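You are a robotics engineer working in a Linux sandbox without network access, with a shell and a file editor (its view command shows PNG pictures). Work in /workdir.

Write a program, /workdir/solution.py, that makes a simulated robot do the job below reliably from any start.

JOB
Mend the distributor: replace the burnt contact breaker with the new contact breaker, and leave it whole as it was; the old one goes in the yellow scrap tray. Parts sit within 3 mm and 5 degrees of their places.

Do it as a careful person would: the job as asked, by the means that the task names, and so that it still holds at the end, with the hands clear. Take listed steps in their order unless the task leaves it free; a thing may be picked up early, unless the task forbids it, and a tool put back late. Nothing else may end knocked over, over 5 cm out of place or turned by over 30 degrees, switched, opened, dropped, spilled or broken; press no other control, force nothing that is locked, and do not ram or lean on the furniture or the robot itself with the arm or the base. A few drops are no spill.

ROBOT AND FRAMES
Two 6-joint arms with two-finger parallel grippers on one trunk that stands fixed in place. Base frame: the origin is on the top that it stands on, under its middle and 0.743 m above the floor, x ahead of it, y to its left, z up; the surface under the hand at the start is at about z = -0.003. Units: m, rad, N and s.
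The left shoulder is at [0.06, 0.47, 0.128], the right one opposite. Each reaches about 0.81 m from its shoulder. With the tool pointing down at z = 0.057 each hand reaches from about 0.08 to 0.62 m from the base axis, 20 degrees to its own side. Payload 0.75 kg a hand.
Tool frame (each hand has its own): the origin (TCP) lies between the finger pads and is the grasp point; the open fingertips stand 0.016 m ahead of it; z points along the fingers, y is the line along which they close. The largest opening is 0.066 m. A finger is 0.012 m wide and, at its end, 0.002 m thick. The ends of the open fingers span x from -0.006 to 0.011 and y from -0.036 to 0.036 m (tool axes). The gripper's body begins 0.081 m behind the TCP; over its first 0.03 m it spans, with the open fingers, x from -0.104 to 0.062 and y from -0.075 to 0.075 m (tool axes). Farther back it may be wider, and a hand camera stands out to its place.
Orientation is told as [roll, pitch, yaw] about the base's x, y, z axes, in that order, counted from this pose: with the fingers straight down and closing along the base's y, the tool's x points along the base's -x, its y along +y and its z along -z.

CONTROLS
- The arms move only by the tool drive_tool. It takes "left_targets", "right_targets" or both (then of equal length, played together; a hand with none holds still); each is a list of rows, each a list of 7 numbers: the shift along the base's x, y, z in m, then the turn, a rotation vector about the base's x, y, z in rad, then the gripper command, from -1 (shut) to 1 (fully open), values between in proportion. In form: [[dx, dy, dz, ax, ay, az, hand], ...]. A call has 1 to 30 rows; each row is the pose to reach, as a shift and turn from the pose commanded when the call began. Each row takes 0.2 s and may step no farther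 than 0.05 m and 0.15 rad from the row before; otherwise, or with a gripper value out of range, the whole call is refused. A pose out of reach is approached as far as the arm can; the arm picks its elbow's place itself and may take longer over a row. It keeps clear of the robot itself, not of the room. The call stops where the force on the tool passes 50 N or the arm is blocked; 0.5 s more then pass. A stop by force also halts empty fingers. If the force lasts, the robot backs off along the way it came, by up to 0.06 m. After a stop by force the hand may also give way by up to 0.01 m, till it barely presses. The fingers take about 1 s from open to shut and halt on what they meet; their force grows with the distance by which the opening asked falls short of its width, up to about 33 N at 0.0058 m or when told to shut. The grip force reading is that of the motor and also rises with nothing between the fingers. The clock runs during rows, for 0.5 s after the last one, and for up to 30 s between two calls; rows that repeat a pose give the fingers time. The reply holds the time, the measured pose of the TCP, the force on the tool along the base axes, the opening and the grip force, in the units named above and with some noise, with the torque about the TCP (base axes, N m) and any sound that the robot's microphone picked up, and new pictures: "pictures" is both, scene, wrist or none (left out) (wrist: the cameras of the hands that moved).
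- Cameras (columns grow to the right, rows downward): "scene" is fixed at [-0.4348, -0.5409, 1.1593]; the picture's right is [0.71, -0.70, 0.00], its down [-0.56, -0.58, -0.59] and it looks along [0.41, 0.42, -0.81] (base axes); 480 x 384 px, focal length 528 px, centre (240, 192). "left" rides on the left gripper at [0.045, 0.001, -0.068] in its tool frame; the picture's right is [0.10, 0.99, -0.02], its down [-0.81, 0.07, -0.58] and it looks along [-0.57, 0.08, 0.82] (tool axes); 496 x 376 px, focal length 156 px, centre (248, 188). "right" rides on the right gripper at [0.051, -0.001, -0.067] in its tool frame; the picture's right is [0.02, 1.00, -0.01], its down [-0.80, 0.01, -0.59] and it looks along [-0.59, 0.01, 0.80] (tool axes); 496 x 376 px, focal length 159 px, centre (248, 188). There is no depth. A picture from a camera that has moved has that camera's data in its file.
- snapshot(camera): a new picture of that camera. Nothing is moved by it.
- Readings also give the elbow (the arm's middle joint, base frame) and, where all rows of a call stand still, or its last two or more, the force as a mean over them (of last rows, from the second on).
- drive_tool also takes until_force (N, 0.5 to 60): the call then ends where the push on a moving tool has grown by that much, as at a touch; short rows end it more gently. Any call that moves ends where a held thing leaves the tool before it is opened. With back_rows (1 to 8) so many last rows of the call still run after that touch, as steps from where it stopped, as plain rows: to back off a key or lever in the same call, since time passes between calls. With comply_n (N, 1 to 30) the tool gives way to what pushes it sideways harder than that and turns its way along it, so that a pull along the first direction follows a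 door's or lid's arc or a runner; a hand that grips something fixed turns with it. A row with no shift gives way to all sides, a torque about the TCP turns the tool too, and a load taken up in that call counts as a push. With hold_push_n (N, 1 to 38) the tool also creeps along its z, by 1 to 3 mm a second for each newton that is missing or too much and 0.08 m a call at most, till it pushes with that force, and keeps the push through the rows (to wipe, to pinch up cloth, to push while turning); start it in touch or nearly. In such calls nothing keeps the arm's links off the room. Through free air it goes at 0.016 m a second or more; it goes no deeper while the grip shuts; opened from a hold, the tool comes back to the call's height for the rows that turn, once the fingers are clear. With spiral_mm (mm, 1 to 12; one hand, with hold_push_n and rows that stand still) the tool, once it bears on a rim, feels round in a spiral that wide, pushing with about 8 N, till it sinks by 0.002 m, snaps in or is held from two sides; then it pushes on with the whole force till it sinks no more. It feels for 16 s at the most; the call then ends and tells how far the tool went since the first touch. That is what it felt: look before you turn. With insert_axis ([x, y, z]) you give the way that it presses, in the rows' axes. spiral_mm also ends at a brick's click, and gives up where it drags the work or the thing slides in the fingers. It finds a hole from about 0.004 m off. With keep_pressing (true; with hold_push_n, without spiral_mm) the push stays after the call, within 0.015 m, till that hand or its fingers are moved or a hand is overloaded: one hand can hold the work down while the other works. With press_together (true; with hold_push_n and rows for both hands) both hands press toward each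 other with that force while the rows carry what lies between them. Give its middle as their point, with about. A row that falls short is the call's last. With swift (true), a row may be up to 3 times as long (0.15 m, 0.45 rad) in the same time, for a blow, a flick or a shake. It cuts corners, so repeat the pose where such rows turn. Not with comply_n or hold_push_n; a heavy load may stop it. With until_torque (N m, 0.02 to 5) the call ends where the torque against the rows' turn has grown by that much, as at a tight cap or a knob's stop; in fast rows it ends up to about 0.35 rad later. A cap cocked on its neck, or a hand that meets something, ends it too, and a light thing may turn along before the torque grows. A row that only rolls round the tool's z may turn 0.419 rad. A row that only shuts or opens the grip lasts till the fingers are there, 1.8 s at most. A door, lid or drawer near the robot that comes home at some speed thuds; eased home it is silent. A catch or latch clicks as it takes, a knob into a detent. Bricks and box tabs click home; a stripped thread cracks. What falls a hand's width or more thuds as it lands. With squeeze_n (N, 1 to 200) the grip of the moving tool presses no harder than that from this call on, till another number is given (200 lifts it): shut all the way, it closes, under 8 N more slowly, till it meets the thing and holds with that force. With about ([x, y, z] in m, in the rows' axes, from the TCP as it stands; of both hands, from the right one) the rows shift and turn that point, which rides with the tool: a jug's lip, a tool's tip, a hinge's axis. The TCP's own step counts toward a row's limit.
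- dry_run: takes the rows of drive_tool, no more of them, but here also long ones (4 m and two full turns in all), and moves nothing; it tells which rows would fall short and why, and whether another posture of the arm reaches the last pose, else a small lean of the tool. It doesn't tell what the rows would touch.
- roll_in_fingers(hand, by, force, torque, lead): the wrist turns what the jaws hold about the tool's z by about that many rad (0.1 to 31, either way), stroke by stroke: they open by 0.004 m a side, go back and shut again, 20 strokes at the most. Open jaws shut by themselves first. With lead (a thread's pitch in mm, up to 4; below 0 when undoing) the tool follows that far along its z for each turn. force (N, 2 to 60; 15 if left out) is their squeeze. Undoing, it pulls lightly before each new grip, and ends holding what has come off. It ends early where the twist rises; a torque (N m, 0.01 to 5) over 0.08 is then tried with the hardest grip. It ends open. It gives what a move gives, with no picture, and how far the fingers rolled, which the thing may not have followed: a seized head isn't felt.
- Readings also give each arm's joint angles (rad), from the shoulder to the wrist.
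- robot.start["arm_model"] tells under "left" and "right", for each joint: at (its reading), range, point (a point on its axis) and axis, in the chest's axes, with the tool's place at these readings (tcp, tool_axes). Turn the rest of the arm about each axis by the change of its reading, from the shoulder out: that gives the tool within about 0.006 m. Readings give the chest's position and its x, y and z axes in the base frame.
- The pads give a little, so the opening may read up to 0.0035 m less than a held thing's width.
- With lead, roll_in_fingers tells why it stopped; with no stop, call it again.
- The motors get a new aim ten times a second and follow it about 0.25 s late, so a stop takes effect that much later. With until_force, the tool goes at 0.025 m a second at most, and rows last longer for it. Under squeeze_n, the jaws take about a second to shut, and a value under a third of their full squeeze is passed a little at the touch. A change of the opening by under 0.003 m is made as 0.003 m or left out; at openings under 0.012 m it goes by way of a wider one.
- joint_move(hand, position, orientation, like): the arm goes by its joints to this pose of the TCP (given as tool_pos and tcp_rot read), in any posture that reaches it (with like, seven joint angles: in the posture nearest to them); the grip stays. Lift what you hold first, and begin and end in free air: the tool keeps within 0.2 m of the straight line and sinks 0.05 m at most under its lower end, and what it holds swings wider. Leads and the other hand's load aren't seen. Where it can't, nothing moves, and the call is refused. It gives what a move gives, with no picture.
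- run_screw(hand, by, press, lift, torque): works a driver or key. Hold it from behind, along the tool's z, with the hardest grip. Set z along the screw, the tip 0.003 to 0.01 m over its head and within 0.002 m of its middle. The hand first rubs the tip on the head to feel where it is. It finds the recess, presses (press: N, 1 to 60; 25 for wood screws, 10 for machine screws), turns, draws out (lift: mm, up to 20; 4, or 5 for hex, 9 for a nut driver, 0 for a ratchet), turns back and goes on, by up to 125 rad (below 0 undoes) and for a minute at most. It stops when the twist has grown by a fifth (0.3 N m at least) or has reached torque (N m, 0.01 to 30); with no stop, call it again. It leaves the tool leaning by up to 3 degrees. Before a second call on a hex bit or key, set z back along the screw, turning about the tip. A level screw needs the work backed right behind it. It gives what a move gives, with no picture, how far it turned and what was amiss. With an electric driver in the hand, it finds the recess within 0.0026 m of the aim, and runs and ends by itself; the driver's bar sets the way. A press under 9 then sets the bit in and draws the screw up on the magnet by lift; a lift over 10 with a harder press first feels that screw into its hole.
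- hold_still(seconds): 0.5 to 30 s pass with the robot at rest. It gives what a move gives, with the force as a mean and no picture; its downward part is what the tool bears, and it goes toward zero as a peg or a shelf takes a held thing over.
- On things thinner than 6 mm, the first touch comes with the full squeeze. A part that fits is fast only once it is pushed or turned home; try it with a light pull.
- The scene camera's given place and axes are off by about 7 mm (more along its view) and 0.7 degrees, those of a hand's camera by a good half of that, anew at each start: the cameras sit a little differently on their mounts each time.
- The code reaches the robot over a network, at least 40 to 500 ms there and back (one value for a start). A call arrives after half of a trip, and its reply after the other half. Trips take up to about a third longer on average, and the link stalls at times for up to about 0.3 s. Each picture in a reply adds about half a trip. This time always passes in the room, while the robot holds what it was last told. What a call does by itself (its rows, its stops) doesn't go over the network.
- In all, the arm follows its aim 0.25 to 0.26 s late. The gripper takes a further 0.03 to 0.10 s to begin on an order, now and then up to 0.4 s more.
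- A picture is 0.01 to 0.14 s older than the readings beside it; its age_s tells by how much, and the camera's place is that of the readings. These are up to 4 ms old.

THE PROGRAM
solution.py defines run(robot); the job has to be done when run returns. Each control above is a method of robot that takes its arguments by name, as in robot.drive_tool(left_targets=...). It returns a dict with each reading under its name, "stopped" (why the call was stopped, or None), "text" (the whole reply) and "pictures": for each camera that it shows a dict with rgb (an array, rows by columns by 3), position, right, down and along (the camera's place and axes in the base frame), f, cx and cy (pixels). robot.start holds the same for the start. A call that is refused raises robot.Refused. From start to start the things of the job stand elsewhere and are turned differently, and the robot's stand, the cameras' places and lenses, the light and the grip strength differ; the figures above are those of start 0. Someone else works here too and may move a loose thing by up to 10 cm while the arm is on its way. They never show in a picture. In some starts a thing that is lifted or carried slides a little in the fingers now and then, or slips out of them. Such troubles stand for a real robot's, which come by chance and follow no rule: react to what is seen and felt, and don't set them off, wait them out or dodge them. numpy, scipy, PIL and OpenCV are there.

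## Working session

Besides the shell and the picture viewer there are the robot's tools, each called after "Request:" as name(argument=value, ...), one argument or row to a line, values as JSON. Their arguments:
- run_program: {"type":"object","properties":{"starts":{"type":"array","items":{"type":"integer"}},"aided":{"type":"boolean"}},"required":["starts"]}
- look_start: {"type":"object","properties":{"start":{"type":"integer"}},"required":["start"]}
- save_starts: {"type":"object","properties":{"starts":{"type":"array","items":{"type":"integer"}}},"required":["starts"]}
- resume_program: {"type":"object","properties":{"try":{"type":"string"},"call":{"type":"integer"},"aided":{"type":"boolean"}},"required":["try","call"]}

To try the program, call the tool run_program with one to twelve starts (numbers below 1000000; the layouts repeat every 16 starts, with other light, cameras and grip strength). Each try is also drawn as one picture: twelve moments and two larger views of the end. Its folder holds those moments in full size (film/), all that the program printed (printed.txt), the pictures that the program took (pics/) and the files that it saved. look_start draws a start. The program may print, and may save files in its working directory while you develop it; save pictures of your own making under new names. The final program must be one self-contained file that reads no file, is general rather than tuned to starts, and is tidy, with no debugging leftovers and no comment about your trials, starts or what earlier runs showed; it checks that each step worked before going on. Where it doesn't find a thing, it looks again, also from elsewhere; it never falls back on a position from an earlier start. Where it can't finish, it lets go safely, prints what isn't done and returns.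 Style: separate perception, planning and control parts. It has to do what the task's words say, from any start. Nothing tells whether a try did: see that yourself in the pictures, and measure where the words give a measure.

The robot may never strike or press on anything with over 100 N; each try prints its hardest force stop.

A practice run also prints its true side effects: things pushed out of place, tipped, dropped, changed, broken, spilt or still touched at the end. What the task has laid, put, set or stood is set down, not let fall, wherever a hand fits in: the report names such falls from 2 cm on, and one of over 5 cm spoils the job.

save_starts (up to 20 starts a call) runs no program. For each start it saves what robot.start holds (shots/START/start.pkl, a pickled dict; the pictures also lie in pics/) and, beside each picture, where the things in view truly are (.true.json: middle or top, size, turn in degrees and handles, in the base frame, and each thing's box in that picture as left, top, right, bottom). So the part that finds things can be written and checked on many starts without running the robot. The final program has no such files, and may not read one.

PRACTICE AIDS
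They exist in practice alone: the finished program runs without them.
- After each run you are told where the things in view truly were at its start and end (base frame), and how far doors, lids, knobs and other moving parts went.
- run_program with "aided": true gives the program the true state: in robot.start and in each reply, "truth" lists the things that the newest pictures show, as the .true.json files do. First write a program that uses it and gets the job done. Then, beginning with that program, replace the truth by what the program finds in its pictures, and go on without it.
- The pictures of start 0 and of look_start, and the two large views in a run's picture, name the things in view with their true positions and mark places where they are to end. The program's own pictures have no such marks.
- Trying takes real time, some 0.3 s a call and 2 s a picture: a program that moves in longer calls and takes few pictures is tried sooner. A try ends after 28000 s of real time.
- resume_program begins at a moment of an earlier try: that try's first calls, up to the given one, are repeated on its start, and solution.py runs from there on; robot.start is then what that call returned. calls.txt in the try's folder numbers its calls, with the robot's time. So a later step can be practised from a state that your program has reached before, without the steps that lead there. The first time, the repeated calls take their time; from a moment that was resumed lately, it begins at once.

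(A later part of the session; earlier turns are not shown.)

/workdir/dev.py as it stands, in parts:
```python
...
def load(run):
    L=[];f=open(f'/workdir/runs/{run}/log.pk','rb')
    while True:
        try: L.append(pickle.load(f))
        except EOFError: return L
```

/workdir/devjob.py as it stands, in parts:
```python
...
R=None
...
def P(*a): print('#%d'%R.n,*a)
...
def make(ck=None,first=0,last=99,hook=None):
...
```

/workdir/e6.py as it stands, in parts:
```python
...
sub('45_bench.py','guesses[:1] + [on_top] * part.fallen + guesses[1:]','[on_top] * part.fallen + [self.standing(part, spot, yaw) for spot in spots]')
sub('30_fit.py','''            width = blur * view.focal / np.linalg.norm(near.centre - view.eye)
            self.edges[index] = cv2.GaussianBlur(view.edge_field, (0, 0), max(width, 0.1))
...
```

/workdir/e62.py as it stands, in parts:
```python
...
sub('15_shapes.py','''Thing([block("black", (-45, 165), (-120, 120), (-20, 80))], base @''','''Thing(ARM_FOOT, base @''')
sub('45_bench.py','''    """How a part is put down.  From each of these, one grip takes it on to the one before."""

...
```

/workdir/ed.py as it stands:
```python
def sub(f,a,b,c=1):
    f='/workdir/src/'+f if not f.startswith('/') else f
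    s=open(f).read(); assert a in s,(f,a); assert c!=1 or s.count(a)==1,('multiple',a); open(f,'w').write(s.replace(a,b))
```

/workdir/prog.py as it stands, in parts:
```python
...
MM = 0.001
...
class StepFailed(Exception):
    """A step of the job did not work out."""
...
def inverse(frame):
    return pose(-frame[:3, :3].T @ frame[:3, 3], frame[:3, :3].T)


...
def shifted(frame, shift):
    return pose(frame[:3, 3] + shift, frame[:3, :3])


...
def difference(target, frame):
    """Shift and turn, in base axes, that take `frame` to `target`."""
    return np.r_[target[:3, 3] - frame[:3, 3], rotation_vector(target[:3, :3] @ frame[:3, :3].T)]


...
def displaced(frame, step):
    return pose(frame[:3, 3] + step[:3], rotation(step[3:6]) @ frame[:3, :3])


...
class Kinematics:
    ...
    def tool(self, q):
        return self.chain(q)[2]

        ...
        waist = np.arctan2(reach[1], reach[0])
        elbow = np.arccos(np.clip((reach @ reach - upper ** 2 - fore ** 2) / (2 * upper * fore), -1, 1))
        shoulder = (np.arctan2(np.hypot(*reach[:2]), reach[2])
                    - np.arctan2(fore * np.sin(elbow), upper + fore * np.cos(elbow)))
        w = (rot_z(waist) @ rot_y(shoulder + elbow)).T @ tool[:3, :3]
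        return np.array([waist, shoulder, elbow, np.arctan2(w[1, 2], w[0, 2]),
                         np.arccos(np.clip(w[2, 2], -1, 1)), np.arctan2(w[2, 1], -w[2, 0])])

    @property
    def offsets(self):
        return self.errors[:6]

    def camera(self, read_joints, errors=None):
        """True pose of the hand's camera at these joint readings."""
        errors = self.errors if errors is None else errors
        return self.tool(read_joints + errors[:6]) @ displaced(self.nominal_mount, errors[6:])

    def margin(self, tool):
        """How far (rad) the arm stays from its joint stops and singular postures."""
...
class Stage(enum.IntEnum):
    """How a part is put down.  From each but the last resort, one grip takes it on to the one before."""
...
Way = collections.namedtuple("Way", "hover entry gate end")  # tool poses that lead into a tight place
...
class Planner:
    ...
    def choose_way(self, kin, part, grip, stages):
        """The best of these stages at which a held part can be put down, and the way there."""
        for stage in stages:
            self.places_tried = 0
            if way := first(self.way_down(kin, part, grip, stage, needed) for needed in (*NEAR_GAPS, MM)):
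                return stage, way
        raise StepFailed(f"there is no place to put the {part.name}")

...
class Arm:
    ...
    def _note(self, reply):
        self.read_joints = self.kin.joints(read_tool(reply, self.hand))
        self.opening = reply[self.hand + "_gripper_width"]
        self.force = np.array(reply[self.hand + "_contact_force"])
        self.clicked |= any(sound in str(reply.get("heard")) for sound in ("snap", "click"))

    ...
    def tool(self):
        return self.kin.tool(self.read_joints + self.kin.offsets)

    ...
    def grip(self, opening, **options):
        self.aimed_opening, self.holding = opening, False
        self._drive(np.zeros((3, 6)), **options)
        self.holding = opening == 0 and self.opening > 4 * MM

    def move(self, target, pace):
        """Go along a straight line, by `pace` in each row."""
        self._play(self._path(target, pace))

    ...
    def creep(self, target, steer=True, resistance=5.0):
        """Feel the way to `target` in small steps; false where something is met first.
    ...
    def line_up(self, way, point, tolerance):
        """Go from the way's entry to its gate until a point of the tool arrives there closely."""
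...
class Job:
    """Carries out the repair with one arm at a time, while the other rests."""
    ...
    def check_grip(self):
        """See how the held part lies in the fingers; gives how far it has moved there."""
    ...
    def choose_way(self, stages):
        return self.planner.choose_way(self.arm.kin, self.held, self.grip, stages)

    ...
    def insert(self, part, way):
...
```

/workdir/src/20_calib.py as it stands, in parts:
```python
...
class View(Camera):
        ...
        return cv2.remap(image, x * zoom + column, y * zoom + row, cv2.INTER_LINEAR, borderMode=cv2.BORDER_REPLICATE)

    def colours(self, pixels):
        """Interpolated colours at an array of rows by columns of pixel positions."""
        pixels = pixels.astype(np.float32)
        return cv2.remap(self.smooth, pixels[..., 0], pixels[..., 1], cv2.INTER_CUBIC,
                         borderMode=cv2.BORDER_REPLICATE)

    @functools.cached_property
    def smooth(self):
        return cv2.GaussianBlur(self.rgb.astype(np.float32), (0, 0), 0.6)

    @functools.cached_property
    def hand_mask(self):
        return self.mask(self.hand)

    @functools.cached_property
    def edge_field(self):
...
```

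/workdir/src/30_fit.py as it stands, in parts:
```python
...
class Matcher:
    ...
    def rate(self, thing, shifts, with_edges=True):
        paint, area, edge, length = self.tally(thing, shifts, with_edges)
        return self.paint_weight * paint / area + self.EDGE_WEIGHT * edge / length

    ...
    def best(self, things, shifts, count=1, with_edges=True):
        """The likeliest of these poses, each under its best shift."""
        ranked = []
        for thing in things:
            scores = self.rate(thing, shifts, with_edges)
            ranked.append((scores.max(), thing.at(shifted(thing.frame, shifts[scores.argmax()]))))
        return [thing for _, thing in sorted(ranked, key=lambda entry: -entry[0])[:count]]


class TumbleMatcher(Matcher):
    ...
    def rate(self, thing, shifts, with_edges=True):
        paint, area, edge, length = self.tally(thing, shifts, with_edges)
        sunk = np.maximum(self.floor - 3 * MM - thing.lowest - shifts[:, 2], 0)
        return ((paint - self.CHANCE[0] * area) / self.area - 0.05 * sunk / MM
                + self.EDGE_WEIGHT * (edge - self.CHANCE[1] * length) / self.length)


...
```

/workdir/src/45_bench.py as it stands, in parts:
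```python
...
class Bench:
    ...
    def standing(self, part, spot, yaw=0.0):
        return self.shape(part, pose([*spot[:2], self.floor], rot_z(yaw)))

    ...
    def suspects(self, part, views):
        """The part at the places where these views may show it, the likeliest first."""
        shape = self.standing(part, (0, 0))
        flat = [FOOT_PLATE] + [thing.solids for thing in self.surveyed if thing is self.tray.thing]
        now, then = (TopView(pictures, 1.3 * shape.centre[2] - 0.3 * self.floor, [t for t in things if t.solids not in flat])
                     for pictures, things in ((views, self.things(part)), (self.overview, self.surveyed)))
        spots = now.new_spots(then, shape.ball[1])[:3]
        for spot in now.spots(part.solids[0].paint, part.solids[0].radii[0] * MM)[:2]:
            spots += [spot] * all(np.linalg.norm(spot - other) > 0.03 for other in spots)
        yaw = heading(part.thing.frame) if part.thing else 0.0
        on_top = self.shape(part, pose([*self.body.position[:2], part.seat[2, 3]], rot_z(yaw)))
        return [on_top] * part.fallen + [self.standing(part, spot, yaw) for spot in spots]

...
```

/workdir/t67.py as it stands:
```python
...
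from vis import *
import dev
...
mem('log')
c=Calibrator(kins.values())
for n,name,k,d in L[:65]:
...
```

```bash
cd /workdir && cat t65.py t66.py dev.py rp.py summ.py; cat lg; cat t60.py
```

```text
from rp import *
import re,sys,os
out=[]
for d in sorted(glob.glob('runs/02[78]_start*')+glob.glob('runs/031_start*')):
    run=os.path.basename(d)
    try: j=job(run,5)
    except IndexError: continue
    b=j.bench; V=views(run,j); first={}
    for n in sorted(V):
        for k,t in V[n].truth.items(): first.setdefault(k,t)
    step=0
    for l in open(d+'/out.txt'):
        m=re.search(r'===== (\d)',l)
        if m: step=int(m.group(1))
        m=re.match(r'#(\d+)   in hand.*score [-\d.]+ \[(.*?)\] yaw ([-\d.]+)',l)
        if not m or not 5<=step<=8: continue
        part,tn,sn={5:(b.breaker,'contact breaker','burnt contact breaker'),6:(b.shield,'dust shield','dust shield'),7:(b.rotor,'rotor arm','rotor arm'),8:(b.cap,'distributor cap','distributor cap')}[step]
        p=np.array(m.group(2).split(),float)*MM; v=V[int(m.group(1))]
        if np.linalg.norm((p-part.seat[:3,3])[:2])>.02 or tn not in v.truth: continue
        e=np.subtract(v.truth[tn]['centre'],first[sn]['centre'])-(p-part.seat[:3,3])
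        th=b.shape(part,pose(p,rot_z(float(m.group(3))*DEG)))
        seated=[b.shape(q,q.seat) for q in(b.breaker,b.shield,b.rotor)[:step-5]]
        out.append((run,step,v,th,b.body,seated,b.stand,e,p[2]-part.seat[2,3]))
pickle.dump(out,open('gate.pkl','wb')); print(len(out))
from vis import *
import collections
G=pickle.load(open('gate.pkl','rb')); R=collections.defaultdict(list); ims=[]
for run,step,v,th,body,seated,stand,e,h in G:
    if h>.022: continue
    whole=Thing(BODY+[s for s in SHIELD if False],body.frame,body.scale)
    fit,sc=fit_edges(whole,[v],leeway(1.5,.5,0,0),[th,*seated],(3,2,1.5,1,1))
    s=fit.position-body.position
    R[step,run].append(np.r_[e,s,sc]); 
    if len(R[step,run])==1 and run[-3:] in('106','112','107') and step in(5,7): ims.append(over(v,[fit,th,*seated[1:]],body.position+UP*.015,.05,500))
for step in(5,6,7,8):
    A=np.array([np.mean(x,0) for k,x in R.items() if k[0]==step]); print(step,'rms e',np.sqrt((A[:,:3]**2).mean(0))/MM,'rms e+s',np.sqrt(((A[:,:3]+A[:,3:6])**2).mean(0))/MM,'mean',(A[:,:3]+A[:,3:6]).mean(0)/MM)
    if step in(5,7):
        for k,x in R.items():
            if k[0]==step: m=np.mean(x,0); print('  ',k[1],len(x),'e',m[:3]/MM,'-s',-m[3:6]/MM,'%.2f'%m[6])
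tile(ims,'view/a.png',3)
"""dev only: records replies, keeps printing out of the tool reply"""
import sys, pickle, traceback, time, numpy as np
class Rec:
    def __init__(s,robot):
        s.r=robot; s.start=robot.start; s.Refused=robot.Refused; s.n=0; s.f=open('log.pk','wb'); s.truth={}; s.t=0; s._rec('start',{},robot.start)
    def _rec(s,name,k,d):
        pickle.dump((s.n,name,k,d),s.f); s.f.flush(); s.t=d.get('time_s',s.t)
        for t in d.get('truth',[]) or []: s.truth[t['name']]=t
        ex=[l for l in d.get('text','').split('\n') if not l.startswith(('left_','right_','chest','time_s')) and 'joints allow' not in l and l.strip()]
        if ex and name not in('snapshot',): print(f'   #{s.n} t={s.t} {name}:',' | '.join(ex)[:260])
    def __getattr__(s,name):
        def call(**k):
            d=getattr(s.r,name)(**k); s.n+=1; s._rec(name,k,d); return d
        return call
def wrap_run(fn):
    def run(robot):
        so=sys.stdout; sys.stdout=open('out.txt','w',buffering=1); t=time.time()
        np.set_printoptions(precision=2,suppress=True,floatmode='fixed',linewidth=220)
        try: res=fn(Rec(robot))
        except Exception: res=traceback.format_exc()[-600:]; print(traceback.format_exc())
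        sys.stdout=so; print(res,'real %.0f s'%(time.time()-t))
    return run
def load(run):
    L=[];f=open(f'/workdir/runs/{run}/log.pk','rb')
    while True:
        try: L.append(pickle.load(f))
        except EOFError: return L
"""dev: replay helpers"""
from vis import *
import dev,glob,prog
def job(run,step):
    f=glob.glob('/workdir/runs/%s/ck_*_s%d.pkl'%(run,step))[0]; return pickle.load(open(f,'rb'))
def views(run,j):
    out={}
    for n,name,k,d in dev.load(run):
        if name=='snapshot' and k['camera']!='scene':
            a=j.arms[k['camera']=='right']; v=View(a.kin,d['pictures'][a.hand],d.get(a.hand+'_gripper_width',w[a.hand])); v.truth={t['name']:t for t in d.get('truth',[]) or []}; v.n=n; out[n]=v
        elif 'left_gripper_width' in d: w={h:d[h+'_gripper_width'] for h in('left','right')}
    return out
"""one line per aided run: final true misses of the seated parts"""
import sys,glob,re,dev,numpy as np,os
for d in sorted(glob.glob('runs/%s_start*'%sys.argv[1])):
    run=os.path.basename(d); first={}; last={}; fmax=0
    for n,name,k,r in dev.load(run):
        for t in r.get('truth') or []: first.setdefault(t['name'],t); last[t['name']]=t
        for h in('left','right'): fmax=max(fmax,np.linalg.norm(r.get(h+'_contact_force',[0])))
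    o=[]
    for a,b in(('contact breaker','burnt contact breaker'),('dust shield',)*2,('rotor arm',)*2,('distributor cap',)*2):
        if a in last and b in first: o.append('%s %.0fmm %+.0f/%d'%(a.split()[-1][:3],1000*np.linalg.norm(np.subtract(last[a]['centre'],first[b]['centre'])),(last[a]['yaw']-first[b]['yaw']+180)%360-180,last[a]['tilt']))
    print(run,' | '.join(o),'fmax %.0f'%fmax)
#!/usr/bin/env python
import sys,re
run=sys.argv[1]; a=int(sys.argv[2]); b=int(sys.argv[3]); full=len(sys.argv)>4
for l in open('/workdir/runs/%s/out.txt'%run):
    m=re.match(r'\s*#(\d+)',l)
    if not m or not a<=int(m.group(1))<=b: continue
    if re.search(r'hardest at \d+ N$',l.rstrip()): continue
    if not full and re.search(r'travel|settle|-> True dir|choose_way|has_moved.*False|relax',l): continue
    print(l.rstrip()[:300])
import time
from rp import *
from fake import FJob
j0=job('030_start23',99); b=j0.bench
j=FJob(j0.arms,b); j.log=[]; t=time.time()
print([round(o.gap(b.cap.thing.outline)/MM) for o in b.things(b.cap)], desc(b.leaflet), b.leaflet.bounds)
try: j.take_off(b.cap)
except StepFailed as e: print(e)
print(''.join(j.log),time.time()-t)
```

```bash
cd /workdir && cat t67.py; cat fake.py; ls -la runs/031_start10[0-4]/ | grep -v pics | head -80
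```

```text
import resource,time
from vis import *
import dev
mem('import')
L=dev.load('031_start102'); start=L[0][3]
kins={h:Kinematics(start,h) for h in('left','right')}
mem('log')
c=Calibrator(kins.values())
for n,name,k,d in L[:65]:
    if name=='snapshot': c.add(View(kins[k['camera']],d['pictures'][k['camera']],.066))
mem('added'); c.solve(); mem('solved')
b=Bench(c.views,c.cloud); mem('bench')
p=Planner(b,list(kins.values())); p.choose_grip(b.cap,list(Stage)[1:]); mem('plan')
s=b.suspects(b.breaker,b.overview); mem('suspects')
for part in(b.breaker,b.cap):
    b._fit_fallen(part,clearest_views(c.views,part.thing,b.things(part),4)); mem('fallen')
pickle.dumps(b); mem('pickle')
"""offline dry run of planning: no pictures, ideal arm"""
from vis import *
import time,sys,prog,traceback
class FArm:
    def __init__(s,a):
        s.kin=a.kin; s.hand=a.hand; s.side=a.side; s.goal=resting_pose(a.side); s.opening=s.aimed_opening=FULL_OPENING; s.clicked=s.holding=True; s.dist=0; s.slow=0; s.n=0
    tool=property(lambda s:s.goal); meant=property(lambda s:s.kin.joints(s.goal))
    def travel(s,T): assert s.kin.margin(T)>0; s.dist+=np.linalg.norm(difference(T,s.goal)[:3]); s.goal=T; s.n+=1
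    def move(s,T,p): s.travel(T)
    def creep(s,T,steer=True,resistance=5):
        d=difference(T,s.goal)[:3]; s.slow+=np.linalg.norm(d)
        if s.kin.margin(T)<0: print('    !! creep out of reach',T[:3,3],s.kin.margin(T))
        s.goal=T
        if s.job.held and d[2]<0 and sys._getframe(1).f_code.co_name in('put','set_down','insert') and s.job.way is not None and T[2,3]<s.job.way.end[2,3]-.001: s.goal=s.job.way.end; return False
        return True
    def line_up(s,way,p,t): s.creep(way.gate)
    def relax(s): pass
    def press(s,f): s.clicked=True
    def look(s,load=None): return None
    def grip(s,w,**k):
        s.aimed_opening=w; s.opening=w if w>0 else s.job.last.hold.width*s.job.bench.scale*MM
class FJob(Job):
    way=None
    def __init__(s,arms,bench):
        s.arms=[FArm(a) for a in arms]
        for a in s.arms: a.job=s
        s.arm=s.held=s.grip=None; s.tries_in_grip=0; s.bench=bench; s.planner=Planner(bench,[a.kin for a in arms])
        bench.measure=lambda *a:True; bench.seems_gone=lambda *a:False; bench.has_moved=lambda *a:False
    def check_grip(s): return 0
    def sits_right(s,p): s.look_round(p); return True
    def look_round(s,p,*a):
        v=super().look_round(p,*a)
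        if len(v)<3 and not a: print('    !! views',len(v))
        return v
    def reach_round(s,part,grip,way):
        s.last=grip; s.way=None
        s.log.append('%s[%s w%.0f l%.0f r%.0f h%.0f]'%(part.name[:3],s.arm.hand[0],grip.hold.width,slant(way.end)/DEG,s.arm.kin.joints(way.end)[5]/DEG,np.linalg.norm(difference(way.hover,way.entry)[:3])/MM)); super().reach_round(part,grip,way)
    def choose_way(s,o):
        r=super().choose_way(o); w=s.way=r[1]; x='>%d(%.0f,%.0f l%.0f r%.0f h%.0f) '%(r[0],*(w.end[:2,3]/MM),slant(w.end)/DEG,s.arm.kin.joints(w.end)[5]/DEG,np.linalg.norm(difference(w.hover,w.entry)[:3])/MM); s.log+=[x]*(x!=s.log[-1]); return r
def benches():
    import os
    if not os.path.exists('benches.pkl'):
        B={}
        for n,arms,k in surveys():
            for v in k['V']: v.kin.lens=(v.focal,v.centre,v.size); v.locate()
            b=Bench(k['V'],k['cloud']); B[n]=(arms,b.cap.thing.frame,b.scale,b.leaflet,b.tray.thing,b.breaker.thing.frame,b.mounts[0].frame); print(n,b.mounts[0].position/MM,desc(b.cap.thing))
        a,cf,s_,leaf,tr,bf,mf=B[32]; dl=pose([.273,.213,-.009],rot_z(0))@inverse(pose([.314-.005,.116,-.004]))
        B[44]=(a,pose([.083,.066,.082],rot_z(-87*DEG)),1.04,leaf.at(dl@leaf.frame),Thing(tray(126,89),pose([.077,-.185,-.009],rot_z(-117*DEG))),pose([.142,.019,-.009],rot_z(-73*DEG)),pose())
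        pickle.dump(B,open('benches.pkl','wb'))
    for n,(arms,cf,s,leaf,tr,bf,mf) in pickle.load(open('benches.pkl','rb')).items():
        b=Bench.__new__(Bench); prog.find_seated_cap=lambda v:Thing(CAP,cf,s); prog.find_leaflet=lambda *a:leaf; prog.find_tray=lambda *a:tr; prog.find_mast=lambda *a:mf
        b.spot_tray=lambda v:setattr(b.tray,'thing',tr); b.spot_breaker=lambda v:setattr(b.breaker,'thing',b.shape(b.breaker,bf)); b.__init__([],None); yield n,arms,b
if __name__=='__main__':
  for n,arms,b in benches():
    if len(sys.argv)>1 and str(n) not in sys.argv[1:]: continue
    j=FJob(arms,b); j.log=[]; t=time.time()
    try:
        for name,st in j.steps()[1:]: st()
        j.let_go()
    except StepFailed as e: j.log.append('FAILED %s: %s'%(name,e))
    print(n,'%.0fs'%(time.time()-t),'fast %.1f m in %d, slow %.2f'%tuple(sum(getattr(a,k) for a in j.arms) for k in('dist','n','slow')),''.join(j.log),flush=True)
runs/031_start100/:
total 1404788
drwxr-xr-x  4 agent agent      4096 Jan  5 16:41 .
drwxr-xr-x 89 agent agent      4096 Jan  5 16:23 ..
-rw-r--r--  1 agent agent     18669 Jan  1  1970 calls.txt
-rw-r--r--  1 agent agent 136224577 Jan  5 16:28 ck_134_s2.pkl
-rw-r--r--  1 agent agent 136233986 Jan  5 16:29 ck_214_s3.pkl
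-rw-r--r--  1 agent agent 136232377 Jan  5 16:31 ck_282_s4.pkl
-rw-r--r--  1 agent agent 136237068 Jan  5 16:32 ck_372_s5.pkl
-rw-r--r--  1 agent agent 136237276 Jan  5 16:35 ck_543_s6.pkl
-rw-r--r--  1 agent agent 136236401 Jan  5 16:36 ck_632_s7.pkl
-rw-r--r--  1 agent agent 136177631 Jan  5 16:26 ck_64_s1.pkl
-rw-r--r--  1 agent agent 136238022 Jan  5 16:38 ck_715_s8.pkl
-rw-r--r--  1 agent agent 136228942 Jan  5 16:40 ck_808_s9.pkl
-rw-r--r--  1 agent agent 136241103 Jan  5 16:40 ck_822_s99.pkl
drwxr-xr-x  2 agent agent      4096 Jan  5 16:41 film
-rw-r--r--  1 agent agent   1472884 Jan  1  1970 film.png
-rw-r--r--  1 agent agent  74602214 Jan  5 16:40 log.pk
-rw-r--r--  1 agent agent     37142 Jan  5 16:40 out.txt
-rw-r--r--  1 agent agent        61 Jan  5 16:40 printed.txt
-rw-r--r--  1 agent agent        74 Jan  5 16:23 solution.py

runs/031_start101/:
total 1398488
drwxr-xr-x  4 agent agent      4096 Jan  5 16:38 .
drwxr-xr-x 89 agent agent      4096 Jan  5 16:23 ..
-rw-r--r--  1 agent agent     17069 Jan  1  1970 calls.txt
-rw-r--r--  1 agent agent 136217281 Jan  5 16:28 ck_137_s2.pkl
-rw-r--r--  1 agent agent 136226690 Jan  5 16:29 ck_209_s3.pkl
-rw-r--r--  1 agent agent 136225081 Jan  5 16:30 ck_277_s4.pkl
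-rw-r--r--  1 agent agent 136229772 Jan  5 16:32 ck_364_s5.pkl
-rw-r--r--  1 agent agent 136229980 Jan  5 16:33 ck_458_s6.pkl
-rw-r--r--  1 agent agent 136229105 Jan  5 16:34 ck_537_s7.pkl
-rw-r--r--  1 agent agent 136230726 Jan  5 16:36 ck_625_s8.pkl
-rw-r--r--  1 agent agent 136170335 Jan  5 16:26 ck_64_s1.pkl
-rw-r--r--  1 agent agent 136221646 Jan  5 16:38 ck_745_s9.pkl
-rw-r--r--  1 agent agent 136233807 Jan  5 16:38 ck_757_s99.pkl
drwxr-xr-x  2 agent agent      4096 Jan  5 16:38 film
-rw-r--r--  1 agent agent   1486577 Jan  1  1970 film.png
-rw-r--r--  1 agent agent  68219769 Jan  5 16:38 log.pk
-rw-r--r--  1 agent agent     33812 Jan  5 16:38 out.txt
-rw-r--r--  1 agent agent        60 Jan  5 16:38 printed.txt
-rw-r--r--  1 agent agent        74 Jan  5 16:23 solution.py

runs/031_start102/:
total 291332
drwxr-xr-x  4 agent agent      4096 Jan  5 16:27 .
drwxr-xr-x 89 agent agent      4096 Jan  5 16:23 ..
-rw-r--r--  1 agent agent      3178 Jan  1  1970 calls.txt
-rw-r--r--  1 agent agent 136208137 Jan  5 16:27 ck_132_s2.pkl
-rw-r--r--  1 agent agent 136161191 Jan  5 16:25 ck_64_s1.pkl
drwxr-xr-x  2 agent agent      4096 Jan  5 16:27 film
-rw-r--r--  1 agent agent   1454305 Jan  1  1970 film.png
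-rw-r--r--  1 agent agent  24445697 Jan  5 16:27 log.pk
-rw-r--r--  1 agent agent      4331 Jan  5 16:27 out.txt
-rw-r--r--  1 agent agent         0 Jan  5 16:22 printed.txt
-rw-r--r--  1 agent agent        74 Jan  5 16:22 solution.py

runs/031_start103/:
total 1398960
drwxr-xr-x  4 agent agent      4096 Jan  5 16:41 .
drwxr-xr-x 89 agent agent      4096 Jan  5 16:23 ..
-rw-r--r--  1 agent agent     17138 Jan  1  1970 calls.txt
-rw-r--r--  1 agent agent 136221937 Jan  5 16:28 ck_127_s2.pkl
-rw-r--r--  1 agent agent 136231346 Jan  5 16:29 ck_196_s3.pkl
-rw-r--r--  1 agent agent 136229737 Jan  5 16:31 ck_264_s4.pkl
-rw-r--r--  1 agent agent 136234568 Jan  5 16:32 ck_355_s5.pkl
-rw-r--r--  1 agent agent 136234636 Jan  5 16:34 ck_470_s6.pkl
-rw-r--r--  1 agent agent 136233761 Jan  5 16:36 ck_554_s7.pkl
-rw-r--r--  1 agent agent 136235382 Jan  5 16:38 ck_645_s8.pkl
-rw-r--r--  1 agent agent 136174991 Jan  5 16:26 ck_64_s1.pkl
-rw-r--r--  1 agent agent 136226302 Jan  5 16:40 ck_743_s9.pkl
-rw-r--r--  1 agent agent 136238463 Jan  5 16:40 ck_754_s99.pkl
drwxr-xr-x  2 agent agent      4096 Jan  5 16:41 film
-rw-r--r--  1 agent agent   1359782 Jan  1  1970 film.png
-rw-r--r--  1 agent agent  68789086 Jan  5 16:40 log.pk
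-rw-r--r--  1 agent agent     34241 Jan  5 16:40 out.txt
-rw-r--r--  1 agent agent        61 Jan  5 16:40 printed.txt
-rw-r--r--  1 agent agent        74 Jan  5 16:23 solution.py
```

```bash
cd /workdir && python - <<'E'
from ed import sub
sub('20_calib.py','''    @functools.cached_property
    def smooth(self):''','''    @property
    @functools.lru_cache(8)
    def smooth(self):''')
sub('20_calib.py','''    @functools.cached_property
    def edge_field(self):''','''    @property
    @functools.lru_cache(8)
    def edge_field(self):''')
sub('45_bench.py','''        return [on_top] * part.fallen + [self.standing(part, spot, yaw) for spot in spots]''','''        return ([on_top] if part.fallen else []) + [self.standing(part, spot, yaw) for spot in spots]''')
sub('30_fit.py','''        ranked = []
        for thing in things:
            scores = self.rate(thing, shifts, with_edges)
''','''        ranked, batches = [], np.array_split(shifts, 1 + len(shifts) // 3000)
        for thing in things:
            scores = np.concatenate([self.rate(thing, batch, with_edges) for batch in batches])
''')
E
python build.py; time python t67.py; python - <<'E'
import sys; sys.path.insert(0,'/workdir')
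import dev
for n,name,k,d in dev.load('031_start106'):
    for t in d.get('truth') or []:
        if t['name']=='burnt contact breaker': print(n,t); raise SystemExit
E
grep -n 'measure burnt\|distributor ' runs/031_start106/out.txt | cut -c1-200
```

```text
import peak 84 MB now 84
log peak 111 MB now 111
added peak 176 MB now 158
solved peak 176 MB now 160
bench peak 312 MB now 245
plan peak 312 MB now 246
suspects peak 312 MB now 246
fallen peak 312 MB now 266
fallen peak 312 MB now 263
pickle peak 312 MB now 263
282 {'name': 'burnt contact breaker', 'centre': [0.102, 0.023, 0.099], 'size': [0.027, 0.012, 0.017], 'yaw': -92.0, 'tilt': 0, 'foot_top_z': [0.09, 0.107]}
2:#64   distributor [108.93  26.47  85.15] yaw -91.3 tilt 0.0 s 1.044 TRUE [116.00  23.00  86.00] yaw -92.0 tilt 0
13:#72   distributor [108.46  26.27  86.17] yaw -91.5 tilt 0.5 s 1.035 TRUE [116.00  23.00  86.00] yaw -92.0 tilt 0
132:#286   measure burnt breaker True [93.78 25.93 89.82] yaw -91.5 tilt 0.5 TRUE [102.00  23.00  90.00] yaw -92.0 tilt 0
173:#366   measure burnt breaker True [ 134.22 -238.95    0.38] yaw -29.3 tilt 0.1 TRUE [ 136.00 -242.00    0.00] yaw -31.0 tilt 0
real	1m22.731s
user	1m52.467s
sys	0m1.385s
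```

```bash
cd /workdir && ls runs/031_start106/*.pkl && cat > exp1.py <<'E'
import devjob,prog
from prog import *
from devjob import P,tru,desc
OFFS=[(0,0),(1.5,0),(-1.5,-1),(0,-3.5),(2,1)]
def hook(job,i):
    def insert(s,part,way):
        arm=s.arm; R=devjob.R
        for off in OFFS:
            o=np.r_[off,0]*MM
            s.check_grip(); _,way=s.choose_way([Stage.GOAL])
            w=Way(*(shifted(t,o) for t in way))
            arm.move(w.entry,5*MM)
            arm.line_up(w,inverse(s.grip.tool)[:3,3],0.6*MM)
            s.check_grip(); t0=R.t; c0=arm.command.copy(); r0=arm.kin.tool(arm.read_joints)
            rep=R.drive_tool(**{arm.hand+'_targets':[[0,0,0,0,0,0,-1]]*3},hold_push_n=8,spiral_mm=4,insert_axis=[0,0,-1])
            arm._note(rep); r1=arm.kin.tool(arm.read_joints)
            P('SPIRAL off',off,'dt %.1f'%(R.t-t0),'stopped',rep['stopped'],'miss',difference(arm.tool,way.end)[:3]/MM,'moved',difference(r1,r0)[:3]/MM,'F',arm.force,{k:v for k,v in rep.items() if not k.startswith(('left','right','chest','text','truth','pict'))})
            print([l for l in rep['text'].split('\n') if not l.startswith(('left_','right_','chest'))])
            rep=R.drive_tool(**{arm.hand+'_targets':[[0,0,0,0,0,0,-1]]*3}); arm._note(rep)
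            P('  still: miss',difference(arm.tool,way.end)[:3]/MM,'F',arm.force)
            s.check_grip()
            arm.meant=arm.read_joints.copy(); arm.command=displaced(c0,difference(r1,r0))
            arm.creep(way.entry,resistance=25)
        raise StepFailed('exp done')
    Job.insert=insert; Job.let_go=lambda s:None
E
ck=$(cd runs; ls 031_start106/ck_*_s5.pkl); cat > solution.py <<E
import sys; sys.path.insert(0,'/workdir')
import devjob,exp1
run=devjob.make(ck='$ck',first=5,last=5,hook=exp1.hook)
E
cat solution.py
```

```text
runs/031_start106/ck_136_s2.pkl
runs/031_start106/ck_202_s3.pkl
runs/031_start106/ck_275_s4.pkl
runs/031_start106/ck_366_s5.pkl
runs/031_start106/ck_64_s1.pkl
runs/031_start106/ck_919_s99.pkl
import sys; sys.path.insert(0,'/workdir')
import devjob,exp1
run=devjob.make(ck='031_start106/ck_366_s5.pkl',first=5,last=5,hook=exp1.hook)
```

Request:
resume_program(
  try="031_start106",
  call=366,
  aided=true,
)

```text
start 106: the program ran to its end; ended at 1734 s after 785 calls; force stops 0; side effects: ds points is still touched; picture: runs/032_start106/film.png
truly, at the start (base frame, m): contact breaker middle [0.134, -0.15, 0.005], turned 138.0 degrees; distributor cap middle [0.116, 0.023, 0.126], turned -92.0 degrees; yellow scrap tray top [0.134, -0.244, 0.0], turned -94.0 degrees; distributor leaflet middle [0.318, -0.11, 0.119], turned -99.0 degrees; scrap tray middle [0.134, -0.244, 0.009], turned -94.0 degrees
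truly, at the end (base frame, m): contact breaker middle [0.104, 0.026, 0.12], turned -94.0 degrees; dust shield middle [0.068, 0.267, 0.008], turned -119.0 degrees; rotor arm middle [0.189, 0.165, 0.006], turned -61.0 degrees; distributor cap middle [0.224, 0.283, 0.036], turned -61.0 degrees; burnt contact breaker middle [0.136, -0.242, 0.009], turned -31.0 degrees; yellow scrap tray top [0.134, -0.244, 0.0], turned -93.0 degrees; distributor leaflet middle [0.318, -0.11, 0.119], turned -99.0 degrees; scrap tray middle [0.134, -0.244, 0.009], turned -93.0 degrees
| #323 new breaker: the hand met something on its way; trying again | #400 new breaker: the hand met something on its way; trying again | #448 new breaker: the hand met something on its way; trying again | #500 new breaker: the hand met something on its way; trying again | #544 new breaker: the hand met something on its way; trying again | #594 new breaker: the hand met something on its way; trying again | #646 new breaker: the hand met something on its way; trying again | #760 new breaker: the hand met something on its way; trying again | #785 new breaker: the hand met something on its way; trying again | #785 Stopped: the new breaker did not get to its place. Not done: fit the new breaker. calls 785 t 1734 real 1017 s
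```

```bash
cd /workdir && grep -A4 -B1 SPIRAL runs/032_start106/out.txt | grep -v '^--\|drive_tool' | cut -c1-420 | head -40; grep -c SPIRAL runs/032_start106/out.txt
```

```text
#119 SPIRAL off (0, 0) dt 7.1 stopped stopped in row 3 (right hand): it sank and bears again, or is held from two sides; the commanded pose is now the measured one miss [ 0.32 -1.93 -0.44] moved [ -0.20  -2.30 -13.40] F [0.10 0.00 0.30] {'stopped': 'stopped in row 3 (right hand): it sank and bears again, or is held from two sides; the commanded pose is now the measured one', 'time_s': 816.5, 'the right tool went sinc
['time_s: 816.5', "right joints allow a turn about the tool's z of: [1.396, -2.967]", 'the right tool went since the first touch: [-0.0005, -0.0034, -0.0111]', 'stopped in row 3 (right hand): it sank and bears again, or is held from two sides; the commanded pose is now the measured one']
#120   still: miss [ 0.32 -1.93 -0.44] F [ 0.00 -0.50  0.20]
#121   in hand: moved [ 0.15  0.10 -0.01] [-0.02  0.04  0.25] score 1.35 [93.80 24.67 89.76] yaw -91.3 tilt 1.2 TRUE [102.00  23.00  90.00] yaw -92.0 tilt 1 w 25.7
#128    creep r -> True dir [-0.01  0.08  1.00] miss [0.04 0.38 0.62] [ 0.02 -0.01 -0.10] 17.9/4 14.4/3 12.2/3 5.7/3 5.8/4 2.2/4 -0.6/4
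#147 SPIRAL off (1.5, 0) dt 9.7 stopped stopped in row 3 (right hand): it sank and bears again, or is held from two sides; the commanded pose is now the measured one miss [-0.36 -1.24 -0.45] moved [ -1.40  -1.70 -13.40] F [0.60 2.40 0.60] {'stopped': 'stopped in row 3 (right hand): it sank and bears again, or is held from two sides; the commanded pose is now the measured one', 'time_s': 857.8, 'the right tool went si
['time_s: 857.8', "right joints allow a turn about the tool's z of: [1.396, -2.967]", 'the right tool went since the first touch: [-0.001, -0.0012, -0.0111]', 'stopped in row 3 (right hand): it sank and bears again, or is held from two sides; the commanded pose is now the measured one']
#148   still: miss [-0.36 -1.24 -0.45] F [-0.50  1.70  0.80]
#149   in hand: moved [0.04 0.03 0.03] [0.01 0.03 0.10] score 1.40 [93.69 24.93 89.28] yaw -90.6 tilt 0.4 TRUE [102.00  23.00  90.00] yaw -92.0 tilt 1 w 25.7
#154    creep r -> True dir [0.01 0.05 1.00] miss [-0.21  0.41 -0.14] [ 0.11  0.16 -0.02] 12.8/3 11.9/4 8.2/3 3.6/2 0.1/3
#165 SPIRAL off (-1.5, -1) dt 4.5 stopped stopped in row 3 (right hand): it sank and bears again, or is held from two sides; the commanded pose is now the measured one miss [-0.17 -1.21 -0.38] moved [  1.70  -0.30 -12.90] F [-0.20  1.60  0.10] {'stopped': 'stopped in row 3 (right hand): it sank and bears again, or is held from two sides; the commanded pose is now the measured one', 'time_s': 881.1, 'the right tool we
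['time_s: 881.1', "right joints allow a turn about the tool's z of: [1.396, -2.967]", 'the right tool went since the first touch: [0.0008, -0.0005, -0.0103]', 'stopped in row 3 (right hand): it sank and bears again, or is held from two sides; the commanded pose is now the measured one']
#166   still: miss [-0.17 -1.21 -0.38] F [-0.10  0.90  0.90]
#167   in hand: moved [0.04 0.04 0.01] [-0.01  0.04  0.05] score 1.34 [93.62 25.03 89.68] yaw -91.5 tilt 0.6 TRUE [102.00  23.00  90.00] yaw -93.0 tilt 1 w 25.7
#171    creep r -> True dir [0.01 0.05 1.00] miss [0.28 0.44 0.00] [ 0.13 -0.12  0.01] 12.3/3 6.5/3 3.6/3 -0.0/3
#194 SPIRAL off (0, -3.5) dt 19.2 stopped None miss [-0.62 -1.53 -0.87] moved [ -0.10   1.70 -13.40] F [2.10 5.90 9.80] {'stopped': None, 'time_s': 933.4, 'the right tool went since the first touch': [-0.0004, 0.0001, -0.0004]}
['time_s: 933.4', "right joints allow a turn about the tool's z of: [1.396, -2.793]", 'the right tool went since the first touch: [-0.0004, 0.0001, -0.0004]']
#195   still: miss [-0.62 -1.53 -0.87] F [2.10 5.10 9.80]
#196   in hand: moved [-0.52 -0.12 -0.14] [-0.04  0.04 -0.01] score 1.40 [93.84 24.44 89.33] yaw -90.3 tilt 0.2 TRUE [101.00  23.00  90.00] yaw -91.0 tilt 1 w 25.7
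#206    creep r -> True dir [0.02 0.06 1.00] miss [-1.47 -0.10  0.85] [-0.29  0.09  0.36] 8.6/3 7.5/3 4.2/3 1.1/4 1.1/-3 1.0/-1 0.9/2 0.9/4 0.9/4 -0.8/4
#251 SPIRAL off (0, 0) dt 7.0 stopped stopped in row 3 (right hand): it sank and bears again, or is held from two sides; the commanded pose is now the measured one miss [-0.36 -1.56 -0.68] moved [ -0.70  -1.80 -13.60] F [0.40 0.70 2.20] {'stopped': 'stopped in row 3 (right hand): it sank and bears again, or is held from two sides; the commanded pose is now the measured one', 'time_s': 1005.9, 'the right tool went sin
['time_s: 1005.9', "right joints allow a turn about the tool's z of: [1.396, -2.967]", 'the right tool went since the first touch: [-0.0007, -0.003, -0.0113]', 'stopped in row 3 (right hand): it sank and bears again, or is held from two sides; the commanded pose is now the measured one']
#252   still: miss [-0.36 -1.56 -0.68] F [0.00 0.70 2.60]
#253   in hand: moved [-0.16  0.08  0.08] [-0.02  0.03 -0.42] score 1.40 [93.73 24.91 89.42] yaw -91.5 tilt 0.6 TRUE [101.00  23.00  90.00] yaw -93.0 tilt 1 w 25.7
#258    creep r -> True dir [0.01 0.06 1.00] miss [-0.22  0.78 -0.08] [0.16 0.01 0.09] 11.9/3 6.2/3 2.1/4 1.4/3 0.0/4
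#305 SPIRAL off (0, 0) dt 6.5 stopped stopped in row 3 (right hand): it sank and bears again, or is held from two sides; the commanded pose is now the measured one miss [-0.25 -1.11 -0.65] moved [ -0.80  -0.80 -11.80] F [-0.70  3.80  3.30] {'stopped': 'stopped in row 3 (right hand): it sank and bears again, or is held from two sides; the commanded pose is now the measured one', 'time_s': 1074.3, 'the right tool went 
['time_s: 1074.3', "right joints allow a turn about the tool's z of: [1.396, -2.967]", 'the right tool went since the first touch: [-0.0007, -0.0008, -0.0109]', 'stopped in row 3 (right hand): it sank and bears again, or is held from two sides; the commanded pose is now the measured one']
#306   still: miss [-0.25 -1.11 -0.65] F [0.00 2.80 3.50]
#307   in hand: moved [-0.16 -0.03  0.12] [-0.01  0.04 -0.32] score 1.42 [94.02 24.70 89.39] yaw -91.3 tilt 1.0 TRUE [102.00  23.00  90.00] yaw -93.0 tilt 1 w 25.7
#312    creep r -> True dir [0.01 0.04 1.00] miss [-0.39  1.08  1.24] [0.49 0.12 0.11] 17.2/3 9.4/5 4.4/2 1.4/4 -1.3/4
#432 SPIRAL off (0, 0) dt 6.8 stopped stopped in row 3 (right hand): it sank and bears again, or is held from two sides; the commanded pose is now the measured one miss [-0.82 -1.28 -0.44] moved [ -1.00  -1.80 -13.40] F [0.60 0.80 4.90] {'stopped': 'stopped in row 3 (right hand): it sank and bears again, or is held from two sides; the commanded pose is now the measured one', 'time_s': 1259.9, 'the right tool went sin
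['time_s: 1259.9', "right joints allow a turn about the tool's z of: [1.222, -4.712]", 'the right tool went since the first touch: [-0.0013, -0.0032, -0.0114]', 'stopped in row 3 (right hand): it sank and bears again, or is held from two sides; the commanded pose is now the measured one']
#433   still: miss [-0.82 -1.28 -0.34] F [0.70 3.00 2.30]
#434   in hand: moved [ 0.10  0.06 -0.04] [ 0.02 -0.00 -0.81] score 1.20 [93.09 25.09 89.47] yaw -91.2 tilt 0.6 TRUE [102.00  23.00  90.00] yaw -93.0 tilt 1 w 25.4
#443    creep r -> True dir [0.03 0.05 1.00] miss [0.50 0.63 1.85] [-0.08  0.08  0.08] 17.6/3 14.0/3 12.1/3 9.2/4 6.9/4 3.5/4 1.1/3 0.9/4 -1.9/3
#483 SPIRAL off (0, 0) dt 7.3 stopped stopped in row 3 (right hand): it sank and bears again, or is held from two sides; the commanded pose is now the measured one miss [-0.61 -1.58 -0.74] moved [ -0.90  -1.30 -13.60] F [0.40 2.30 4.20] {'stopped': 'stopped in row 3 (right hand): it sank and bears again, or is held from two sides; the commanded pose is now the measured one', 'time_s': 1325.3, 'the right tool went sin
['time_s: 1325.3', "right joints allow a turn about the tool's z of: [1.222, -4.712]", 'the right tool went since the first touch: [-0.0007, -0.0011, -0.0109]', 'stopped in row 3 (right hand): it sank and bears again, or is held from two sides; the commanded pose is now the measured one']
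#484   still: miss [-0.61 -1.58 -0.74] F [0.50 3.30 2.40]
#485   in hand: moved [ 0.11  0.09 -0.02] [ 0.02 -0.00 -0.52] score 1.23 [93.56 24.92 89.34] yaw -90.4 tilt 1.0 TRUE [102.00  23.00  90.00] yaw -93.0 tilt 1 w 25.4
#493    creep r -> True dir [0.02 0.06 1.00] miss [0.50 0.11 1.72] [-0.12 -0.02 -0.27] 12.5/2 10.1/2 5.9/2 4.6/3 1.4/4 1.2/3 1.0/3 -1.7/3
12
```

```bash
cd /workdir; grep -B2 '!!!!' runs/032_start106/out.txt | grep -v '^--' | cut -c1-260 | head -24; grep SPIRAL runs/032_start106/out.txt | sed 's/stopped stopped in row 3.*measured one miss/ok miss/' | cut -c1-130
```

```text
#49   choose_way GOAL [ 95.61  26.56 108.83] yaw -2 lean 10 cpu 0.2
#52    creep r -> False dir [-0.15 -0.04 -0.99] miss [1.41 1.01 8.65] [ 0.51 -0.07  0.20] 8.8/10 8.8/11
#52 !!!! new breaker: the hand met something on its way; trying again
#68   choose_way GOAL [ 95.29  26.65 109.16] yaw -2 lean 10 cpu 0.2
#71    creep r -> False dir [-0.28  0.02 -0.96] miss [2.74 0.74 8.40] [ 0.37 -0.45  0.47] 8.9/5 8.8/9
#71 !!!! new breaker: the hand met something on its way; trying again
#86   choose_way GOAL [ 95.10  26.71 109.39] yaw -2 lean 10 cpu 0.2
#89    creep r -> False dir [-0.20 -0.04 -0.98] miss [2.52 0.67 8.19] [ 0.55 -0.27 -0.11] 8.2/4 8.5/10
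#89 !!!! new breaker: the hand met something on its way; trying again
#207   choose_way GOAL [ 94.96  26.85 108.87] yaw -2 lean 11 cpu 0.1
#215    creep r -> False dir [ 0.03 -0.01 -1.00] miss [0.93 1.22 7.98] [ 0.68 -0.46 -0.34] 20.2/3 14.7/2 13.3/3 10.3/2 8.2/4 8.2/6 8.0/15
#215 !!!! new breaker: the hand met something on its way; trying again
#259   choose_way GOAL [ 94.96  26.76 108.72] yaw -2 lean 11 cpu 0.1
#267    creep r -> False dir [-0.09 -0.01 -1.00] miss [1.44 1.81 8.01] [ 0.68 -0.24 -0.28] 20.7/2 14.8/2 13.3/3 9.5/3 8.3/5 8.3/6 8.1/12
#267 !!!! new breaker: the hand met something on its way; trying again
#313   choose_way GOAL [ 94.83  26.83 108.85] yaw -2 lean 11 cpu 0.1
#323    creep r -> False dir [ 0.05 -0.03 -1.00] miss [0.38 0.61 7.78] [ 0.63 -0.17 -0.11] 22.8/3 19.6/3 16.6/2 12.2/1 12.2/0 11.6/2 8.3/3 7.8/4 7.8/10
#323 !!!! new breaker: the hand met something on its way; trying again
#396   choose_way GOAL [ 96.72  26.15 109.95] yaw -10 lean 0 cpu 0.1
#400    creep r -> False dir [-0.21  0.04 -0.98] miss [2.09 0.93 8.07] [ 0.51 -0.28  0.26] 10.3/2 8.3/8 8.3/10
#400 !!!! new breaker: the hand met something on its way; trying again
#444   choose_way GOAL [ 96.68  26.17 110.07] yaw -11 lean 0 cpu 0.1
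#448    creep r -> False dir [-0.06 -0.03 -1.00] miss [1.05 0.92 8.06] [ 0.32 -0.03 -0.14] 12.2/3 8.2/4 8.1/9
#448 !!!! new breaker: the hand met something on its way; trying again
#119 SPIRAL off (0, 0) dt 7.1 ok miss [ 0.32 -1.93 -0.44] moved [ -0.20  -2.30 -13.40] F [0.10 0.00 0.30] {'stopped': 'stopped in 
#147 SPIRAL off (1.5, 0) dt 9.7 ok miss [-0.36 -1.24 -0.45] moved [ -1.40  -1.70 -13.40] F [0.60 2.40 0.60] {'stopped': 'stopped i
#165 SPIRAL off (-1.5, -1) dt 4.5 ok miss [-0.17 -1.21 -0.38] moved [  1.70  -0.30 -12.90] F [-0.20  1.60  0.10] {'stopped': 'stop
#194 SPIRAL off (0, -3.5) dt 19.2 stopped None miss [-0.62 -1.53 -0.87] moved [ -0.10   1.70 -13.40] F [2.10 5.90 9.80] {'stopped'
#251 SPIRAL off (0, 0) dt 7.0 ok miss [-0.36 -1.56 -0.68] moved [ -0.70  -1.80 -13.60] F [0.40 0.70 2.20] {'stopped': 'stopped in 
#305 SPIRAL off (0, 0) dt 6.5 ok miss [-0.25 -1.11 -0.65] moved [ -0.80  -0.80 -11.80] F [-0.70  3.80  3.30] {'stopped': 'stopped 
#432 SPIRAL off (0, 0) dt 6.8 ok miss [-0.82 -1.28 -0.44] moved [ -1.00  -1.80 -13.40] F [0.60 0.80 4.90] {'stopped': 'stopped in 
#483 SPIRAL off (0, 0) dt 7.3 ok miss [-0.61 -1.58 -0.74] moved [ -0.90  -1.30 -13.60] F [0.40 2.30 4.20] {'stopped': 'stopped in 
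#528 SPIRAL off (0, 0) dt 7.8 ok miss [-0.58 -1.51 -0.50] moved [ -0.30  -1.30 -12.60] F [1.00 2.10 5.00] {'stopped': 'stopped in 
#575 SPIRAL off (0, 0) dt 4.9 ok miss [-0.40 -1.23 -0.85] moved [ -0.60  -0.90 -11.00] F [0.60 2.20 5.10] {'stopped': 'stopped in 
#623 SPIRAL off (0, 0) dt 7.7 ok miss [-0.53 -1.41 -0.65] moved [ -0.90  -2.00 -13.60] F [0.90 5.40 4.90] {'stopped': 'stopped in 
#745 SPIRAL off (0, 0) dt 5.1 ok miss [-1.38 -0.93  5.31] moved [-0.80 -1.20 -7.10] F [-0.30  1.50  3.60] {'stopped': 'stopped in 
```

```bash
cd /workdir && ./lg 032_start106 40 72 f | cut -c1-230; ./lg 032_start106 252 268 f | cut -c1-230
```

```text
#41    travel r [ 83.35 -33.41 170.23] yaw -3 lean 5 miss [ 0.16  0.51 -1.06]
#42    travel r [ 86.56  26.50 145.23] yaw -3 lean 5 miss [ 0.46  1.02 -0.57]
#43   in hand: moved [ 0.95  0.01 -0.05] [-0.03  5.32  0.18] score 1.67 [ 83.41  26.90 126.23] yaw -91.3 tilt 5.7 TRUE [ 93.00  26.00 126.00] yaw -93.0 tilt 5 w 25.7
#43   choose_way GOAL [ 95.77  26.55 108.63] yaw -2 lean 10 cpu 0.2
#48    creep r -> True dir [ 0.60 -0.07 -0.80] miss [ 0.55  0.38 -1.28] [-0.15 -0.34  0.01] 14.5/3 9.1/3 5.5/1 2.2/3 -1.3/2
#49   in hand: moved [-0.13  0.01  0.23] [ 0.01 -0.04  0.15] score 1.59 [ 94.50  26.16 112.79] yaw -91.5 tilt 0.4 TRUE [103.00  25.00 113.00] yaw -93.0 tilt 1 w 25.7
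#49   choose_way GOAL [ 95.61  26.56 108.83] yaw -2 lean 10 cpu 0.2
#52    creep r -> False dir [-0.15 -0.04 -0.99] miss [1.41 1.01 8.65] [ 0.51 -0.07  0.20] 8.8/10 8.8/11
#52 !!!! new breaker: the hand met something on its way; trying again
#53   in hand: moved [-0.13 -0.03  0.19] [ 0.01 -0.01 -0.04] score 1.57 [ 95.57  27.20 110.58] yaw -91.2 tilt 0.5 TRUE [104.00  26.00 111.00] yaw -93.0 tilt 1 w 25.7
#53   choose_way GOAL [ 95.46  26.59 109.00] yaw -2 lean 10 cpu 0.2
#60    creep r -> True dir [-0.99 -0.06  0.14] miss [-0.92  0.98  0.68] [ 0.31 -0.04 -0.11] 14.9/0 10.7/0 7.5/-0 4.6/-0 1.2/-1 1.0/-0 -0.9/1
#61    travel r [ 85.46  26.59 145.91] yaw -2 lean 10 miss [ 1.31  0.31 -3.82]
#62   in hand: moved [-0.03 -0.04  0.17] [ 0.01  0.01 -0.08] score 1.58 [ 85.23  26.08 122.90] yaw -91.4 tilt 0.9 TRUE [ 93.00  25.00 123.00] yaw -93.0 tilt 0 w 25.7
#62   choose_way GOAL [ 95.39  26.63 109.16] yaw -2 lean 10 cpu 0.2
#67    creep r -> True dir [ 0.71 -0.02 -0.70] miss [-0.37 -0.01  0.23] [-0.08  0.25 -0.06] 11.7/2 7.7/2 2.6/1 1.4/2 0.4/1
#68   in hand: moved [-0.10 -0.01  0.03] [-0.00  0.01  0.11] score 1.59 [ 93.88  26.09 114.45] yaw -91.6 tilt 0.8 TRUE [102.00  25.00 115.00] yaw -93.0 tilt 0 w 25.7
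#68   choose_way GOAL [ 95.29  26.65 109.16] yaw -2 lean 10 cpu 0.2
#71    creep r -> False dir [-0.28  0.02 -0.96] miss [2.74 0.74 8.40] [ 0.37 -0.45  0.47] 8.9/5 8.8/9
#71 !!!! new breaker: the hand met something on its way; trying again
#72   in hand: moved [-0.01 -0.03  0.10] [ 0.02 -0.00 -0.10] score 1.56 [ 96.75  26.75 110.56] yaw -90.9 tilt 0.1 TRUE [105.00  25.00 111.00] yaw -92.0 tilt 1 w 25.7
#72   choose_way GOAL [ 95.27  26.67 109.26] yaw -2 lean 10 cpu 0.2
#252   still: miss [-0.36 -1.56 -0.68] F [0.00 0.70 2.60]
#253   in hand: moved [-0.16  0.08  0.08] [-0.02  0.03 -0.42] score 1.40 [93.73 24.91 89.42] yaw -91.5 tilt 0.6 TRUE [101.00  23.00  90.00] yaw -93.0 tilt 1 w 25.7
#258    creep r -> True dir [0.01 0.06 1.00] miss [-0.22  0.78 -0.08] [0.16 0.01 0.09] 11.9/3 6.2/3 2.1/4 1.4/3 0.0/4
#259   in hand: moved [ 0.03 -0.01  0.00] [-0.01  0.03  0.15] score 1.61 [ 94.14  26.83 114.31] yaw -91.2 tilt 0.6 TRUE [102.00  25.00 115.00] yaw -92.0 tilt 0 w 25.7
#259   choose_way GOAL [ 94.96  26.76 108.72] yaw -2 lean 11 cpu 0.1
#267    creep r -> False dir [-0.09 -0.01 -1.00] miss [1.44 1.81 8.01] [ 0.68 -0.24 -0.28] 20.7/2 14.8/2 13.3/3 9.5/3 8.3/5 8.3/6 8.1/12
#267 !!!! new breaker: the hand met something on its way; trying again
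#268   in hand: moved [-0.07  0.00 -0.01] [-0.02  0.01 -0.01] score 1.63 [ 97.19  27.98 110.39] yaw -91.6 tilt 0.5 TRUE [105.00  27.00 111.00] yaw -93.0 tilt 1 w 25.7
#268   choose_way GOAL [ 94.89  26.76 108.70] yaw -2 lean 11 cpu 0.1
```

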